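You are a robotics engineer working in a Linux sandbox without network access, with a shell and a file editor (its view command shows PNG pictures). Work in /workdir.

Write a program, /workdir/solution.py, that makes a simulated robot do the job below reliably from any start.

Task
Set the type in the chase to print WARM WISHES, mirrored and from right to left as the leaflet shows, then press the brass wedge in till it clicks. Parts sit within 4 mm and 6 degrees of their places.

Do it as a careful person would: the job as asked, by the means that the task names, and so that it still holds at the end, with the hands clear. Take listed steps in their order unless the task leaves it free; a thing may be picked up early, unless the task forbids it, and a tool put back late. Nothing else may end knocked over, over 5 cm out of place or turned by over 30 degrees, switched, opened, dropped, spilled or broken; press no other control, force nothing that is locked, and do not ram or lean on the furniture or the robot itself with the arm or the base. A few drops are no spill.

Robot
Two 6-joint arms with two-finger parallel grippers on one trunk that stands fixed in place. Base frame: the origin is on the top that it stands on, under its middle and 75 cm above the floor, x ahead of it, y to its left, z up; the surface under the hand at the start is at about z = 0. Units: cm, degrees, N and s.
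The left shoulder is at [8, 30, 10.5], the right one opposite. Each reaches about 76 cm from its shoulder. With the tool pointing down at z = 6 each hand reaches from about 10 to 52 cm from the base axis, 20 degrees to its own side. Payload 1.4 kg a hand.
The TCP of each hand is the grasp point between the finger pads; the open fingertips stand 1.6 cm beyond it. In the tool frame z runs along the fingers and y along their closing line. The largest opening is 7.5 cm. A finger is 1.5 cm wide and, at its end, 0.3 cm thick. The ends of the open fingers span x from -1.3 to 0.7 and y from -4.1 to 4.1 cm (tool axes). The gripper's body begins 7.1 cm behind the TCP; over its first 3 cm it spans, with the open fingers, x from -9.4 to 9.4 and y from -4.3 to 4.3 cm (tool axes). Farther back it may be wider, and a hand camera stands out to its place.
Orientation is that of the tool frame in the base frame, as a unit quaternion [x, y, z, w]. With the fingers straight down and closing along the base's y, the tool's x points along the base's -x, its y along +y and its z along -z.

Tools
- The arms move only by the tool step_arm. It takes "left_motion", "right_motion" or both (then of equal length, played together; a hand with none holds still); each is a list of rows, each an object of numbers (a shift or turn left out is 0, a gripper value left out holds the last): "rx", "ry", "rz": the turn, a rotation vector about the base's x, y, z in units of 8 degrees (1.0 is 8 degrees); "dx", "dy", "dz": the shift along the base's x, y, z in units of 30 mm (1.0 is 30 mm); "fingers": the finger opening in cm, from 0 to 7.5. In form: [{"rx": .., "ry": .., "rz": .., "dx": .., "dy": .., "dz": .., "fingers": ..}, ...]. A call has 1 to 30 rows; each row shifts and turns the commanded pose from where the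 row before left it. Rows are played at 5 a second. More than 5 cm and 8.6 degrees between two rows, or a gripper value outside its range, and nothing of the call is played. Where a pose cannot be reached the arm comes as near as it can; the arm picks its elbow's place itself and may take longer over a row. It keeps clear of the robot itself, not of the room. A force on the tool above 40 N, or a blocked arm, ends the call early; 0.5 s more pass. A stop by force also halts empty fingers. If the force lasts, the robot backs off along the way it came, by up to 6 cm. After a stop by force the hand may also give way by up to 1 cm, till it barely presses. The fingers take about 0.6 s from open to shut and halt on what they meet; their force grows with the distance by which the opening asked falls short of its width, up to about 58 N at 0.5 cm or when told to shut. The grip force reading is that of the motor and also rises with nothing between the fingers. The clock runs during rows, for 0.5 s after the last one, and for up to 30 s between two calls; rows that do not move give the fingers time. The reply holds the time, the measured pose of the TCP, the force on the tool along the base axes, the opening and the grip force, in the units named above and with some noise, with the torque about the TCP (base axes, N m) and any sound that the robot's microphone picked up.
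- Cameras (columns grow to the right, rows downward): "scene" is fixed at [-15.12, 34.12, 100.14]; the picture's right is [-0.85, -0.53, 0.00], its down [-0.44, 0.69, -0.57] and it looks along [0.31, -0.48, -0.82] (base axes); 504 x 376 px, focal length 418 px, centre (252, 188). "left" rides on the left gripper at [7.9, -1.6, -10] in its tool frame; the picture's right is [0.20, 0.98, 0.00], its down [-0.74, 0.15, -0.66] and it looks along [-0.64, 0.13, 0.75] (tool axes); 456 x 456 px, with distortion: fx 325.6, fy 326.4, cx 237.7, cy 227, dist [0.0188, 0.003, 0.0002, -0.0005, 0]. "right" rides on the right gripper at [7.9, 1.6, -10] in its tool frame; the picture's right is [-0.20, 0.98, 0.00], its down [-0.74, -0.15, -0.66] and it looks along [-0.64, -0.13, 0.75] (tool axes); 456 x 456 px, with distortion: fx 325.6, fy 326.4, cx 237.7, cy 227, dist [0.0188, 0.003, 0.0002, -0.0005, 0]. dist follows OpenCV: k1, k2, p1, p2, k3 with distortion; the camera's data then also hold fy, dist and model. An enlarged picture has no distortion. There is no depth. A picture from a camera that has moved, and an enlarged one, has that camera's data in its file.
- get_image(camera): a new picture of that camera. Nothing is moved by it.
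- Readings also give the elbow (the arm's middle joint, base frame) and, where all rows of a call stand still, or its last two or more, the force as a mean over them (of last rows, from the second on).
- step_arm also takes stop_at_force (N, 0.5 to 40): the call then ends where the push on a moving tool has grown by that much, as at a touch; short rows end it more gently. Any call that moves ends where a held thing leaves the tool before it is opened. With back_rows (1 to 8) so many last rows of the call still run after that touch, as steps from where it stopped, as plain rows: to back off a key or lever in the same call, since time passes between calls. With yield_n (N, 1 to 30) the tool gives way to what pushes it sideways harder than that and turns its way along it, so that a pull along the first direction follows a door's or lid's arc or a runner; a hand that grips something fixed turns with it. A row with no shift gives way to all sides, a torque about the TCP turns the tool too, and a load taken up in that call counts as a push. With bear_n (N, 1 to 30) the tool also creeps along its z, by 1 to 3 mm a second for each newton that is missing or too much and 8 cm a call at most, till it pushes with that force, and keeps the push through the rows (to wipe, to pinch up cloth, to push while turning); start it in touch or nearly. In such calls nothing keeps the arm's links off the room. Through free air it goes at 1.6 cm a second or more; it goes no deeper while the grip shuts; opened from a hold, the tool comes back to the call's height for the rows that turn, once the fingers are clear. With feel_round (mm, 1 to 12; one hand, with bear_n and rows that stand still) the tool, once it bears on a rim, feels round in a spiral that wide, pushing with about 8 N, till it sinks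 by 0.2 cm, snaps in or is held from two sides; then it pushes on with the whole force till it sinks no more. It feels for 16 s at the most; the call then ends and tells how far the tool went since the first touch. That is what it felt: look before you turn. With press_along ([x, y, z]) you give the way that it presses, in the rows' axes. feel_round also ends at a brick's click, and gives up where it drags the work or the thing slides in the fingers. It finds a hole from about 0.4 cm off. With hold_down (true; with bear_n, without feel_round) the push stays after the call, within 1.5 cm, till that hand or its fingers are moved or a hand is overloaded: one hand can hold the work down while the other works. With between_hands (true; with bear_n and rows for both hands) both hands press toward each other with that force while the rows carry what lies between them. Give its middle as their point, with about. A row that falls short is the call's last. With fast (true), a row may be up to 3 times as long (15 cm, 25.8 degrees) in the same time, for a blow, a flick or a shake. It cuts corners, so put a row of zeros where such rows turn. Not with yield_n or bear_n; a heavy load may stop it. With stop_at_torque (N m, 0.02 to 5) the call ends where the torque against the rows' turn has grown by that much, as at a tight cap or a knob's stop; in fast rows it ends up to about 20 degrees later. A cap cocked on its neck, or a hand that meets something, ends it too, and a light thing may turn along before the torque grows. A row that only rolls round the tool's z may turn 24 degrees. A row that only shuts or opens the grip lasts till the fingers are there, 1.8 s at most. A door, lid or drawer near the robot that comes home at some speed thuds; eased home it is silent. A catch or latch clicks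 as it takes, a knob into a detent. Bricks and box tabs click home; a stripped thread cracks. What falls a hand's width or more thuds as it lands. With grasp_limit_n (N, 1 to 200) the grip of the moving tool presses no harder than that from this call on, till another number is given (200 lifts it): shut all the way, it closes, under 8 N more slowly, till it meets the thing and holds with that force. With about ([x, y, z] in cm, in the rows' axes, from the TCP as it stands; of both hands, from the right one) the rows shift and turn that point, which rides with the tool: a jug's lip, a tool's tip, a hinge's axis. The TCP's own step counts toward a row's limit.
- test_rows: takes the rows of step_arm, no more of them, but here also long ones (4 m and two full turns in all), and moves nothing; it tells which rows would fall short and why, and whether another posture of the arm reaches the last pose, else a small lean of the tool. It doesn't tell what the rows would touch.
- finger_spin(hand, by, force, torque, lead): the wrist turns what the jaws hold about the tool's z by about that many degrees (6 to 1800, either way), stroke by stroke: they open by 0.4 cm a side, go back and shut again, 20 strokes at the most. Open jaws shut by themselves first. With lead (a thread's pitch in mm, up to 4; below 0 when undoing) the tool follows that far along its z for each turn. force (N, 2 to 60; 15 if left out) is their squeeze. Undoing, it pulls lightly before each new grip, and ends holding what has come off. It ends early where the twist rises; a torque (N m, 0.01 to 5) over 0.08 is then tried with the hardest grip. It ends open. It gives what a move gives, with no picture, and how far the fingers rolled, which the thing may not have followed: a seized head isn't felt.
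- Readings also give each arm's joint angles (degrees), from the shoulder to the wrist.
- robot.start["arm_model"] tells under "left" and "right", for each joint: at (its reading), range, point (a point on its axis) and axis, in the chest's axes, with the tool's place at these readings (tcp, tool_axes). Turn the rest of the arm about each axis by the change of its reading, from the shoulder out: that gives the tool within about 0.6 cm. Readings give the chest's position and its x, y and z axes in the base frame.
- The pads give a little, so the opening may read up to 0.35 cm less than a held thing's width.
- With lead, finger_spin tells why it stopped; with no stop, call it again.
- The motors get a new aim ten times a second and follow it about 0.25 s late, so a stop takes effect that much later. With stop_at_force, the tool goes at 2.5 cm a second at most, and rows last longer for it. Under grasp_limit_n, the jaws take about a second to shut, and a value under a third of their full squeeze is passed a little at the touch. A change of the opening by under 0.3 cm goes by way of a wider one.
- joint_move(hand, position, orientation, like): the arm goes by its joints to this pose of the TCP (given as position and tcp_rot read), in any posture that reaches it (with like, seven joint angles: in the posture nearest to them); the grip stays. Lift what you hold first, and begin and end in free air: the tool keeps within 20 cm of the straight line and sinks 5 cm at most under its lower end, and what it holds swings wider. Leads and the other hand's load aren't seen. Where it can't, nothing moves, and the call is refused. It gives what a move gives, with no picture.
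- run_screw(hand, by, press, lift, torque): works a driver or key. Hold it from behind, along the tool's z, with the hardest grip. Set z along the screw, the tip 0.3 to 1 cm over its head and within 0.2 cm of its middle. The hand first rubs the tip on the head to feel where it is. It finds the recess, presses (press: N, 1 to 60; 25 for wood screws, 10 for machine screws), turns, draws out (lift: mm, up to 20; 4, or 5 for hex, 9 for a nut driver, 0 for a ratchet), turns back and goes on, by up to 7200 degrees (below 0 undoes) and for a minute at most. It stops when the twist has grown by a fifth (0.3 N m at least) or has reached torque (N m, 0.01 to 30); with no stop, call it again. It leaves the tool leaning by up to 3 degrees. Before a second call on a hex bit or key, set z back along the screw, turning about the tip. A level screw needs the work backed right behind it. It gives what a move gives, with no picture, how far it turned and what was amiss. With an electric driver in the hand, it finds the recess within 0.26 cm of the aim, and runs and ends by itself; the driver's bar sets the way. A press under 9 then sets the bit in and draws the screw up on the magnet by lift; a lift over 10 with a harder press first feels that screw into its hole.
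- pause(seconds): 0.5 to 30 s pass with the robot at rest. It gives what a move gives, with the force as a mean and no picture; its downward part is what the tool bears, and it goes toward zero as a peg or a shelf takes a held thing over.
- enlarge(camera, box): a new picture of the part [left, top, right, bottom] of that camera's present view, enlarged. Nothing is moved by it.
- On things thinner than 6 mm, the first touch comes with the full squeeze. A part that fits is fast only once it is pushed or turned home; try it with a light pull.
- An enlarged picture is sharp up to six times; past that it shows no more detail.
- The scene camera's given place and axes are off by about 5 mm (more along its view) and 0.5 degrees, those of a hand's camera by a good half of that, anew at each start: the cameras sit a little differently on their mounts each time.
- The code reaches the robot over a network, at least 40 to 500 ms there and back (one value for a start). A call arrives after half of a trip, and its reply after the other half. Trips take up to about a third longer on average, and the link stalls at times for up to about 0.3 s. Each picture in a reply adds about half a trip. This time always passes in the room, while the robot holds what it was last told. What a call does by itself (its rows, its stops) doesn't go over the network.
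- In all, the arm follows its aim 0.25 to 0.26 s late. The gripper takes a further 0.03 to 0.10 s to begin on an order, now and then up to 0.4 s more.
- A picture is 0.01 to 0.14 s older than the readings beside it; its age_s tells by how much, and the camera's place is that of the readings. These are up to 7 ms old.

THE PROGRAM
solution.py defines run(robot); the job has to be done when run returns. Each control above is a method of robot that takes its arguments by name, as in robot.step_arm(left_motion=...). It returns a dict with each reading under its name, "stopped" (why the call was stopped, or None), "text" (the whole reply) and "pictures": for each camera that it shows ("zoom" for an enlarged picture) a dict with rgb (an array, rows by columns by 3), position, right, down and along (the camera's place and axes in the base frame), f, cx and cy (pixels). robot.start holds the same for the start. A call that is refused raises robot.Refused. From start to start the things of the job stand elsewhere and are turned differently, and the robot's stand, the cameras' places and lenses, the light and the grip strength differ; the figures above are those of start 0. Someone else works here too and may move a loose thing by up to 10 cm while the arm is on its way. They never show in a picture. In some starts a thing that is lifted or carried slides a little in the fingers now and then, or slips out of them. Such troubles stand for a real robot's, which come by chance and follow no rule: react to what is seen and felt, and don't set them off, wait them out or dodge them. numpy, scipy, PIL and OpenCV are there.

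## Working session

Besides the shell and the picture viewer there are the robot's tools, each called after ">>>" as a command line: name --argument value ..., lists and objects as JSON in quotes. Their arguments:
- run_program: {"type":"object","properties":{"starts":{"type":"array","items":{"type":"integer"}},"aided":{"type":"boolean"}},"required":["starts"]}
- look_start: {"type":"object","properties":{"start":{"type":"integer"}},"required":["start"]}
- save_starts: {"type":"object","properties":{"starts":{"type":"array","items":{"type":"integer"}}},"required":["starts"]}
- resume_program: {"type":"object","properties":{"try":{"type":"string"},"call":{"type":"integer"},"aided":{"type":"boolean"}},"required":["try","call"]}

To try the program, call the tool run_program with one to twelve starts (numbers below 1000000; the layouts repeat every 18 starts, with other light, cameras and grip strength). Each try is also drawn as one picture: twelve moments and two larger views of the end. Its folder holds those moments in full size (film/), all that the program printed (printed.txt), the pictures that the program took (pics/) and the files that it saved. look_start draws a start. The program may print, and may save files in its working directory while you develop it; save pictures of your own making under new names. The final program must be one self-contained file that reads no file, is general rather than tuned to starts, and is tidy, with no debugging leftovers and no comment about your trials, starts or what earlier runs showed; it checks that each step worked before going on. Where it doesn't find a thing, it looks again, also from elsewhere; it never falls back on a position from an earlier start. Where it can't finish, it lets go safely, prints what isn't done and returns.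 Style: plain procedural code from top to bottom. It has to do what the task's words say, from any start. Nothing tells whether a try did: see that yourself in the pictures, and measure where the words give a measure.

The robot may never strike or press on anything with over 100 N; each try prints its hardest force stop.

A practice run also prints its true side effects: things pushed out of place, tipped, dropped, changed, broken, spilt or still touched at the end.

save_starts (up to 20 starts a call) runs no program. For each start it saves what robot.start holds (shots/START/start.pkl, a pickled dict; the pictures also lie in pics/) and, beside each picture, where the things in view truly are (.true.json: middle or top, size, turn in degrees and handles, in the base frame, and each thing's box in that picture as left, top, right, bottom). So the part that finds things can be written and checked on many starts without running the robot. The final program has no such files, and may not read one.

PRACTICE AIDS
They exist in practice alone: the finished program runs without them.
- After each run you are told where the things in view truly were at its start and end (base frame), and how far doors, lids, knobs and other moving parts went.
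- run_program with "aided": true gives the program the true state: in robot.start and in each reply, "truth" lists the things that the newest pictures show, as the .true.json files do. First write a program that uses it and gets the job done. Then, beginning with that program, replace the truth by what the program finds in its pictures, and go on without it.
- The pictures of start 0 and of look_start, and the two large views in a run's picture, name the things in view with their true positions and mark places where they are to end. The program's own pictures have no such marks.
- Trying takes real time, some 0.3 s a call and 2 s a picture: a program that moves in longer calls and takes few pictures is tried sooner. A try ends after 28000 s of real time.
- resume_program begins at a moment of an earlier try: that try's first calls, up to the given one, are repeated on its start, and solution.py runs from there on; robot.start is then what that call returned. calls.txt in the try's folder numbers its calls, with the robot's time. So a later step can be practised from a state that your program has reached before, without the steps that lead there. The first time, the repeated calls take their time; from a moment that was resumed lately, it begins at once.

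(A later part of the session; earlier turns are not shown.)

View /workdir/pics/a.png

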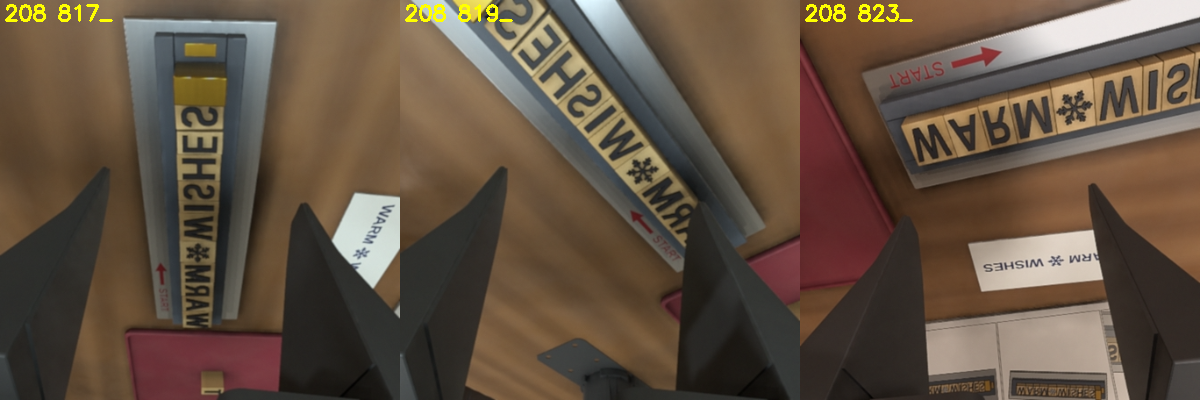

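>>> run_program --starts '[212,213,214,215,216,217]' --aided false

```text
start 212: the program ran to its end; ended at 976 s after 708 calls; force stops 0; side effects: none; picture: runs/038_start212/film.png
truly, at the start (base frame, cm): type chase middle [21.5, 2.3, 0.9], turned 168.0 degrees; letter w block middle [19.3, 25.0, 1.2], turned -131.0 degrees; letter r block middle [39.8, 34.0, 1.2], turned 140.0 degrees; letter m block middle [14.9, -40.6, 1.2], turned -9.0 degrees; snowflake block middle [30.0, 25.6, 1.6], turned 157.0 degrees; letter w block middle [42.8, 4.0, 1.2], turned 79.0 degrees; letter i block middle [14.3, 16.9, 1.2], turned -9.0 degrees; letter s block middle [14.2, -19.6, 1.2], turned -18.0 degrees; letter h block middle [11.2, -14.1, 1.2], turned 172.0 degrees; letter e block middle [42.9, -4.2, 1.4], turned 58.0 degrees; letter s block middle [44.8, -30.1, 1.2], turned -42.0 degrees; brass wedge middle [42.3, 8.9, 1.6], turned 82.0 degrees; letter o block middle [37.2, 20.5, 1.6], turned -96.0 degrees; letter t block middle [29.5, -28.5, 1.6], turned -88.0 degrees; red type tray middle [29.5, -28.5, 0.4], turned -90.0 degrees; green type tray middle [31.2, 20.5, 0.4], turned -90.0 degrees
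truly, at the end (base frame, cm): type chase middle [21.5, 2.3, 0.9], turned 168.0 degrees; letter w block middle [11.9, 4.3, 2.0], turned 168.0 degrees; letter a block middle [14.1, 3.8, 2.0], turned 168.0 degrees; letter r block middle [15.9, 3.4, 2.0], turned 168.0 degrees; letter m block middle [17.9, 3.0, 2.0], turned 168.0 degrees; snowflake block middle [20.1, 2.6, 2.0], turned 168.0 degrees; letter w block middle [22.4, 2.1, 2.0], turned 168.0 degrees; letter i block middle [24.1, 1.7, 2.0], turned 168.0 degrees; letter s block middle [25.3, 1.5, 2.0], turned 168.0 degrees; letter h block middle [26.9, 1.1, 2.0], turned 168.0 degrees; letter e block middle [28.5, 0.8, 2.0], turned 168.0 degrees; letter s block middle [29.9, 0.5, 2.0], turned 169.0 degrees; brass wedge middle [31.6, 0.1, 2.4], turned 169.0 degrees; letter t block middle [29.5, -28.5, 1.6], turned -88.0 degrees; red type tray middle [29.5, -28.5, 0.4], turned -90.0 degrees; letter o block middle [37.2, 20.5, 1.6], turned -96.0 degrees
The line is set and the wedge has clicked home.

start 213: the program ran to its end; ended at 1029 s after 779 calls; force stops 0; side effects: none; picture: runs/038_start213/film.png
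truly, at the start (base frame, cm): type chase middle [27.9, -12.3, 0.9], turned -88.0 degrees; letter w block middle [36.2, -5.4, 1.2], turned -27.0 degrees; letter a block middle [18.2, -3.6, 1.2], turned -123.0 degrees; letter r block middle [43.2, 13.1, 1.2], turned -31.0 degrees; letter m block middle [40.3, -22.9, 1.4], turned 2.0 degrees; snowflake block middle [31.5, 15.8, 1.6], turned -134.0 degrees; letter w block middle [36.8, -35.7, 1.6], turned 155.0 degrees; letter i block middle [38.2, 23.5, 1.2], turned 105.0 degrees; letter h block middle [39.2, -30.0, 1.6], turned 156.0 degrees; letter e block middle [41.4, -5.8, 1.2], turned -34.0 degrees; brass wedge middle [45.3, -9.1, 0.7], turned -130.0 degrees; round album tag middle [44.5, 34.0, 1.8], turned -86.0 degrees; paper leaf spray middle [31.0, 32.5, 1.1], turned -90.0 degrees; leaf rest middle [31.0, 32.5, 0.4], turned -90.0 degrees; letter t block middle [32.4, -36.6, 1.6], turned -84.0 degrees; red type tray middle [32.4, -36.6, 0.4], turned -86.0 degrees
truly, at the end (base frame, cm): type chase middle [27.9, -12.3, 0.9], turned -88.0 degrees; letter w block middle [28.1, -22.1, 2.0], turned -88.0 degrees; letter a block middle [28.1, -19.8, 2.0], turned -88.0 degrees; letter r block middle [28.1, -18.0, 2.0], turned -88.0 degrees; letter m block middle [28.0, -16.0, 2.0], turned -88.0 degrees; snowflake block middle [27.9, -13.7, 2.0], turned 92.0 degrees; letter w block middle [27.9, -11.4, 2.0], turned -88.0 degrees; letter i block middle [27.8, -9.6, 2.0], turned 92.0 degrees; letter s block middle [27.8, -8.4, 2.0], turned -88.0 degrees; letter h block middle [27.8, -6.7, 2.0], turned -88.0 degrees; letter e block middle [27.7, -5.1, 2.0], turned -88.0 degrees; letter s block middle [27.6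, -3.4, 2.0], turned -88.0 degrees; brass wedge middle [27.6, -1.9, 2.4], turned -88.0 degrees; printed proof card middle [41.3, -17.1, 0.1], turned -113.0 degrees; type leaflet middle [58.5, -8.8, 13.3], turned -91.0 degrees; letter t block middle [32.4, -36.6, 1.6], turned -84.0 degrees
The line is set and the wedge has clicked home.

start 214: the program ran to its end; ended at 749 s after 653 calls; force stops 0; side effects: none; picture: runs/038_start214/film.png
truly, at the start (base frame, cm): type chase middle [27.7, -12.6, 0.9], turned -87.0 degrees; letter w block middle [18.3, -7.0, 1.2], turned 142.0 degrees; letter a block middle [36.8, -16.8, 1.4], turned 95.0 degrees; letter r block middle [42.7, 11.6, 1.2], turned 27.0 degrees; snowflake block middle [29.2, 25.2, 1.2], turned -61.0 degrees; letter w block middle [23.9, -33.1, 1.6], turned -96.0 degrees; letter i block middle [41.3, -5.1, 1.2], turned -43.0 degrees; letter s block middle [25.7, -38.2, 1.6], turned 93.0 degrees; letter h block middle [13.9, -19.8, 1.2], turned -171.0 degrees; letter e block middle [11.5, 15.1, 1.2], turned -116.0 degrees; letter s block middle [15.0, -36.8, 1.2], turned 174.0 degrees; brass wedge middle [36.0, -1.4, 1.6], turned 69.0 degrees; round album tag middle [44.5, 34.0, 1.8], turned -86.0 degrees; paper leaf spray middle [31.0, 32.5, 1.1], turned -90.0 degrees; leaf rest middle [31.0, 32.5, 0.4], turned -90.0 degrees; letter t block middle [30.9, -37.4, 1.6], turned -93.0 degrees
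truly, at the end (base frame, cm): type chase middle [27.8, -12.6, 0.9], turned -87.0 degrees; letter w block middle [27.7, -11.7, 2.0], turned -87.0 degrees; letter a block middle [28.2, -20.2, 2.0], turned -87.0 degrees; letter r block middle [28.1, -18.3, 2.0], turned -87.0 degrees; letter m block middle [27.9, -16.3, 2.0], turned -87.0 degrees; snowflake block middle [27.8, -14.1, 2.0], turned -87.0 degrees; letter w block middle [28.3, -22.4, 2.0], turned -87.0 degrees; letter i block middle [27.6, -10.0, 2.0], turned -87.0 degrees; letter s block middle [27.6, -8.7, 2.0], turned -87.0 degrees; letter h block middle [27.5, -7.1, 2.0], turned -87.0 degrees; letter e block middle [27.4, -5.5, 2.0], turned -87.0 degrees; letter s block middle [27.3, -4.0, 2.0], turned -87.0 degrees; brass wedge middle [27.2, -2.3, 2.4], turned 93.0 degrees; printed proof card middle [39.7, -15.4, 0.1], turned -96.0 degrees; paper leaf spray middle [31.0, 32.5, 1.1], turned -90.0 degrees; leaf rest middle [31.0, 32.5, 0.4], turned -90.0 degrees
The line is set and the wedge has clicked home.

start 215: the program ran to its end; ended at 996 s after 710 calls; force stops 0; side effects: none; picture: runs/038_start215/film.png
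truly, at the start (base frame, cm): type chase middle [20.5, -1.5, 0.9], turned -44.0 degrees; letter w block middle [51.6, 26.8, 1.2], turned 138.0 degrees; letter a block middle [26.3, -25.5, 1.6], turned 108.0 degrees; letter r block middle [42.1, 7.1, 1.2], turned 17.0 degrees; letter m block middle [13.4, -21.9, 1.2], turned -103.0 degrees; snowflake block middle [47.0, 18.8, 1.2], turned -58.0 degrees; letter w block middle [22.9, -18.1, 1.2], turned -103.0 degrees; letter i block middle [24.7, 38.7, 1.2], turned 90.0 degrees; letter s block middle [36.3, -34.8, 1.6], turned -94.0 degrees; letter h block middle [41.1, -16.9, 1.3], turned 125.0 degrees; letter e block middle [42.4, 13.8, 1.2], turned 71.0 degrees; letter s block middle [37.6, -12.2, 1.4], turned 102.0 degrees; brass wedge middle [36.5, 5.1, 1.6], turned 97.0 degrees; letter o block middle [35.5, 21.5, 1.6], turned -96.0 degrees; letter t block middle [30.8, -30.7, 1.6], turned -91.0 degrees; red type tray middle [30.8, -30.7, 0.4], turned -93.0 degrees
truly, at the end (base frame, cm): type chase middle [20.5, -1.5, 0.9], turned -44.0 degrees; letter w block middle [19.9, -0.9, 2.0], turned -44.0 degrees; letter a block middle [25.9, -6.8, 2.0], turned -44.0 degrees; letter r block middle [24.6, -5.5, 2.0], turned -44.0 degrees; letter m block middle [23.2, -4.1, 2.0], turned -44.0 degrees; snowflake block middle [21.6, -2.5, 2.0], turned -44.0 degrees; letter w block middle [27.6, -8.4, 2.0], turned -44.0 degrees; letter i block middle [18.6, 0.3, 2.0], turned -44.0 degrees; letter s block middle [14.3, 4.5, 2.0], turned -42.0 degrees; letter h block middle [16.6, 2.4, 2.0], turned -44.0 degrees; letter e block middle [15.4, 3.5, 2.0], turned -44.0 degrees; letter s block middle [17.7, 1.2, 2.0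], turned -44.0 degrees; brass wedge middle [13.1, 5.7, 2.4], turned 135.0 degrees; letter o block middle [35.5, 21.5, 1.6], turned -96.0 degrees; round album tag middle [44.5, 44.0, 1.8], turned -86.0 degrees; green type tray middle [29.5, 21.5, 0.4], turned -90.0 degrees
The line is set and the wedge has clicked home.

start 216: the program ran to its end; ended at 880 s after 713 calls; force stops 0; side effects: none; picture: runs/038_start216/film.png
truly, at the start (base frame, cm): type chase middle [26.5, -24.7, 0.9], turned -90.0 degrees; letter w block middle [27.0, 6.3, 1.6], turned -135.0 degrees; letter a block middle [10.8, -54.7, 1.2], turned 125.0 degrees; letter r block middle [53.7, 7.8, 1.2], turned -31.0 degrees; snowflake block middle [11.0, -11.4, 1.2], turned -83.0 degrees; letter w block middle [5.4, -48.6, 1.2], turned -167.0 degrees; letter i block middle [33.7, -11.4, 1.2], turned -154.0 degrees; letter s block middle [36.1, -28.1, 1.4], turned 129.0 degrees; letter h block middle [14.7, -23.5, 1.2], turned -175.0 degrees; letter e block middle [11.4, 4.8, 1.2], turned 168.0 degrees; letter s block middle [42.0, -38.5, 1.2], turned -62.0 degrees; brass wedge middle [41.6, -10.9, 1.6], turned -18.0 degrees; round album tag middle [44.5, 24.0, 1.8], turned -86.0 degrees; snowflake stud middle [32.8, 29.5, 0.4], turned -90.0 degrees; printed proof card middle [38.4, -22.2, 0.1], turned -93.0 degrees; teal album cover middle [44.5, 39.5, 2.3], turned -91.0 degrees
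truly, at the end (base frame, cm): type chase middle [26.5, -24.7, 0.9], turned -90.0 degrees; letter w block middle [26.5, -34.5, 2.0], turned -90.0 degrees; letter a block middle [26.5, -32.3, 2.0], turned -90.0 degrees; letter r block middle [26.5, -30.4, 2.0], turned -90.0 degrees; letter m block middle [26.5, -28.4, 2.0], turned -90.0 degrees; snowflake block middle [26.5, -26.2, 2.0], turned 90.0 degrees; letter w block middle [26.6, -23.8, 2.0], turned -90.0 degrees; letter i block middle [26.6, -22.1, 2.0], turned -90.0 degrees; letter s block middle [26.5, -16.0, 2.0], turned -92.0 degrees; letter h block middle [26.5, -19.1, 2.0], turned -91.0 degrees; letter e block middle [26.6, -17.5, 2.0], turned -91.0 degrees; letter s block middle [26.5, -20.8, 2.0], turned -91.0 degrees; brass wedge middle [26.6, -14.3, 2.4], turned 90.0 degrees; printed proof card middle [38.4, -22.2, 0.1], turned -93.0 degrees; snowflake stud middle [32.8, 29.5, 0.4], turned -90.0 degrees; round album tag middle [44.5, 24.0, 1.8], turned -86.0 degrees
The line is set and the wedge has clicked home.

start 217: the program ran to its end; ended at 1031 s after 790 calls; force stops 0; side effects: none; picture: runs/038_start217/film.png
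truly, at the start (base frame, cm): type chase middle [26.5, -13.5, 0.9], turned -90.0 degrees; letter w block middle [9.1, -10.5, 1.2], turned 61.0 degrees; letter a block middle [14.7, -16.5, 1.2], turned -130.0 degrees; letter r block middle [31.0, 5.8, 1.6], turned 34.0 degrees; letter m block middle [14.9, -36.9, 1.2], turned 106.0 degrees; snowflake block middle [44.6, 19.3, 1.2], turned 4.0 degrees; letter i block middle [9.7, 8.9, 1.2], turned -98.0 degrees; letter s block middle [38.0, -32.1, 1.6], turned 5.0 degrees; letter h block middle [37.8, -22.4, 1.4], turned -149.0 degrees; letter e block middle [35.1, -8.2, 1.2], turned 84.0 degrees; letter s block middle [16.4, -22.0, 1.2], turned -8.0 degrees; brass wedge middle [40.6, -5.9, 1.6], turned 109.0 degrees; round album tag middle [44.5, 34.0, 1.8], turned -86.0 degrees; paper leaf spray middle [31.0, 32.5, 1.1], turned -90.0 degrees; leaf rest middle [31.0, 32.5, 0.4], turned -90.0 degrees; printed proof card middle [40.9, -19.6, 0.1], turned -99.0 degrees
truly, at the end (base frame, cm): type chase middle [26.5, -13.5, 0.9], turned -90.0 degrees; letter w block middle [26.5, -23.3, 2.0], turned -90.0 degrees; letter a block middle [26.5, -21.1, 2.0], turned -90.0 degrees; letter r block middle [26.5, -19.2, 2.0], turned -90.0 degrees; letter m block middle [26.5, -17.2, 2.0], turned -90.0 degrees; snowflake block middle [26.5, -15.0, 2.0], turned -90.0 degrees; letter w block middle [26.5, -12.6, 2.0], turned -90.0 degrees; letter i block middle [26.5, -10.9, 2.0], turned -90.0 degrees; letter s block middle [26.5, -4.9, 2.0], turned -89.0 degrees; letter h block middle [26.5, -8.0, 2.0], turned -90.0 degrees; letter e block middle [26.5, -6.4, 2.0], turned -89.0 degrees; letter s block middle [26.5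, -9.6, 2.0], turned -90.0 degrees; brass wedge middle [26.5, -3.2, 2.4], turned 89.0 degrees; paper leaf spray middle [31.0, 32.5, 1.1], turned -90.0 degrees; leaf rest middle [31.0, 32.5, 0.4], turned -90.0 degrees; letter t block middle [30.5, -38.9, 1.6], turned -90.0 degrees
The line is set and the wedge has clicked home.
```

```bash
cd /workdir && md5sum solution.py runs/036_start200/solution.py runs/038_start217/solution.py && grep -nE "^(import|from) " solution.py && grep -cE "truth|pickle|open\(|say\(" solution.py
```

```text
0b5e1acc181ee00cad466ed822b0e16b  solution.py
0b5e1acc181ee00cad466ed822b0e16b  runs/036_start200/solution.py
0b5e1acc181ee00cad466ed822b0e16b  runs/038_start217/solution.py
7:from itertools import product
9:import cv2
10:import numpy as np
11:from scipy.optimize import least_squares
12:from scipy.spatial.transform import Rotation
0
```

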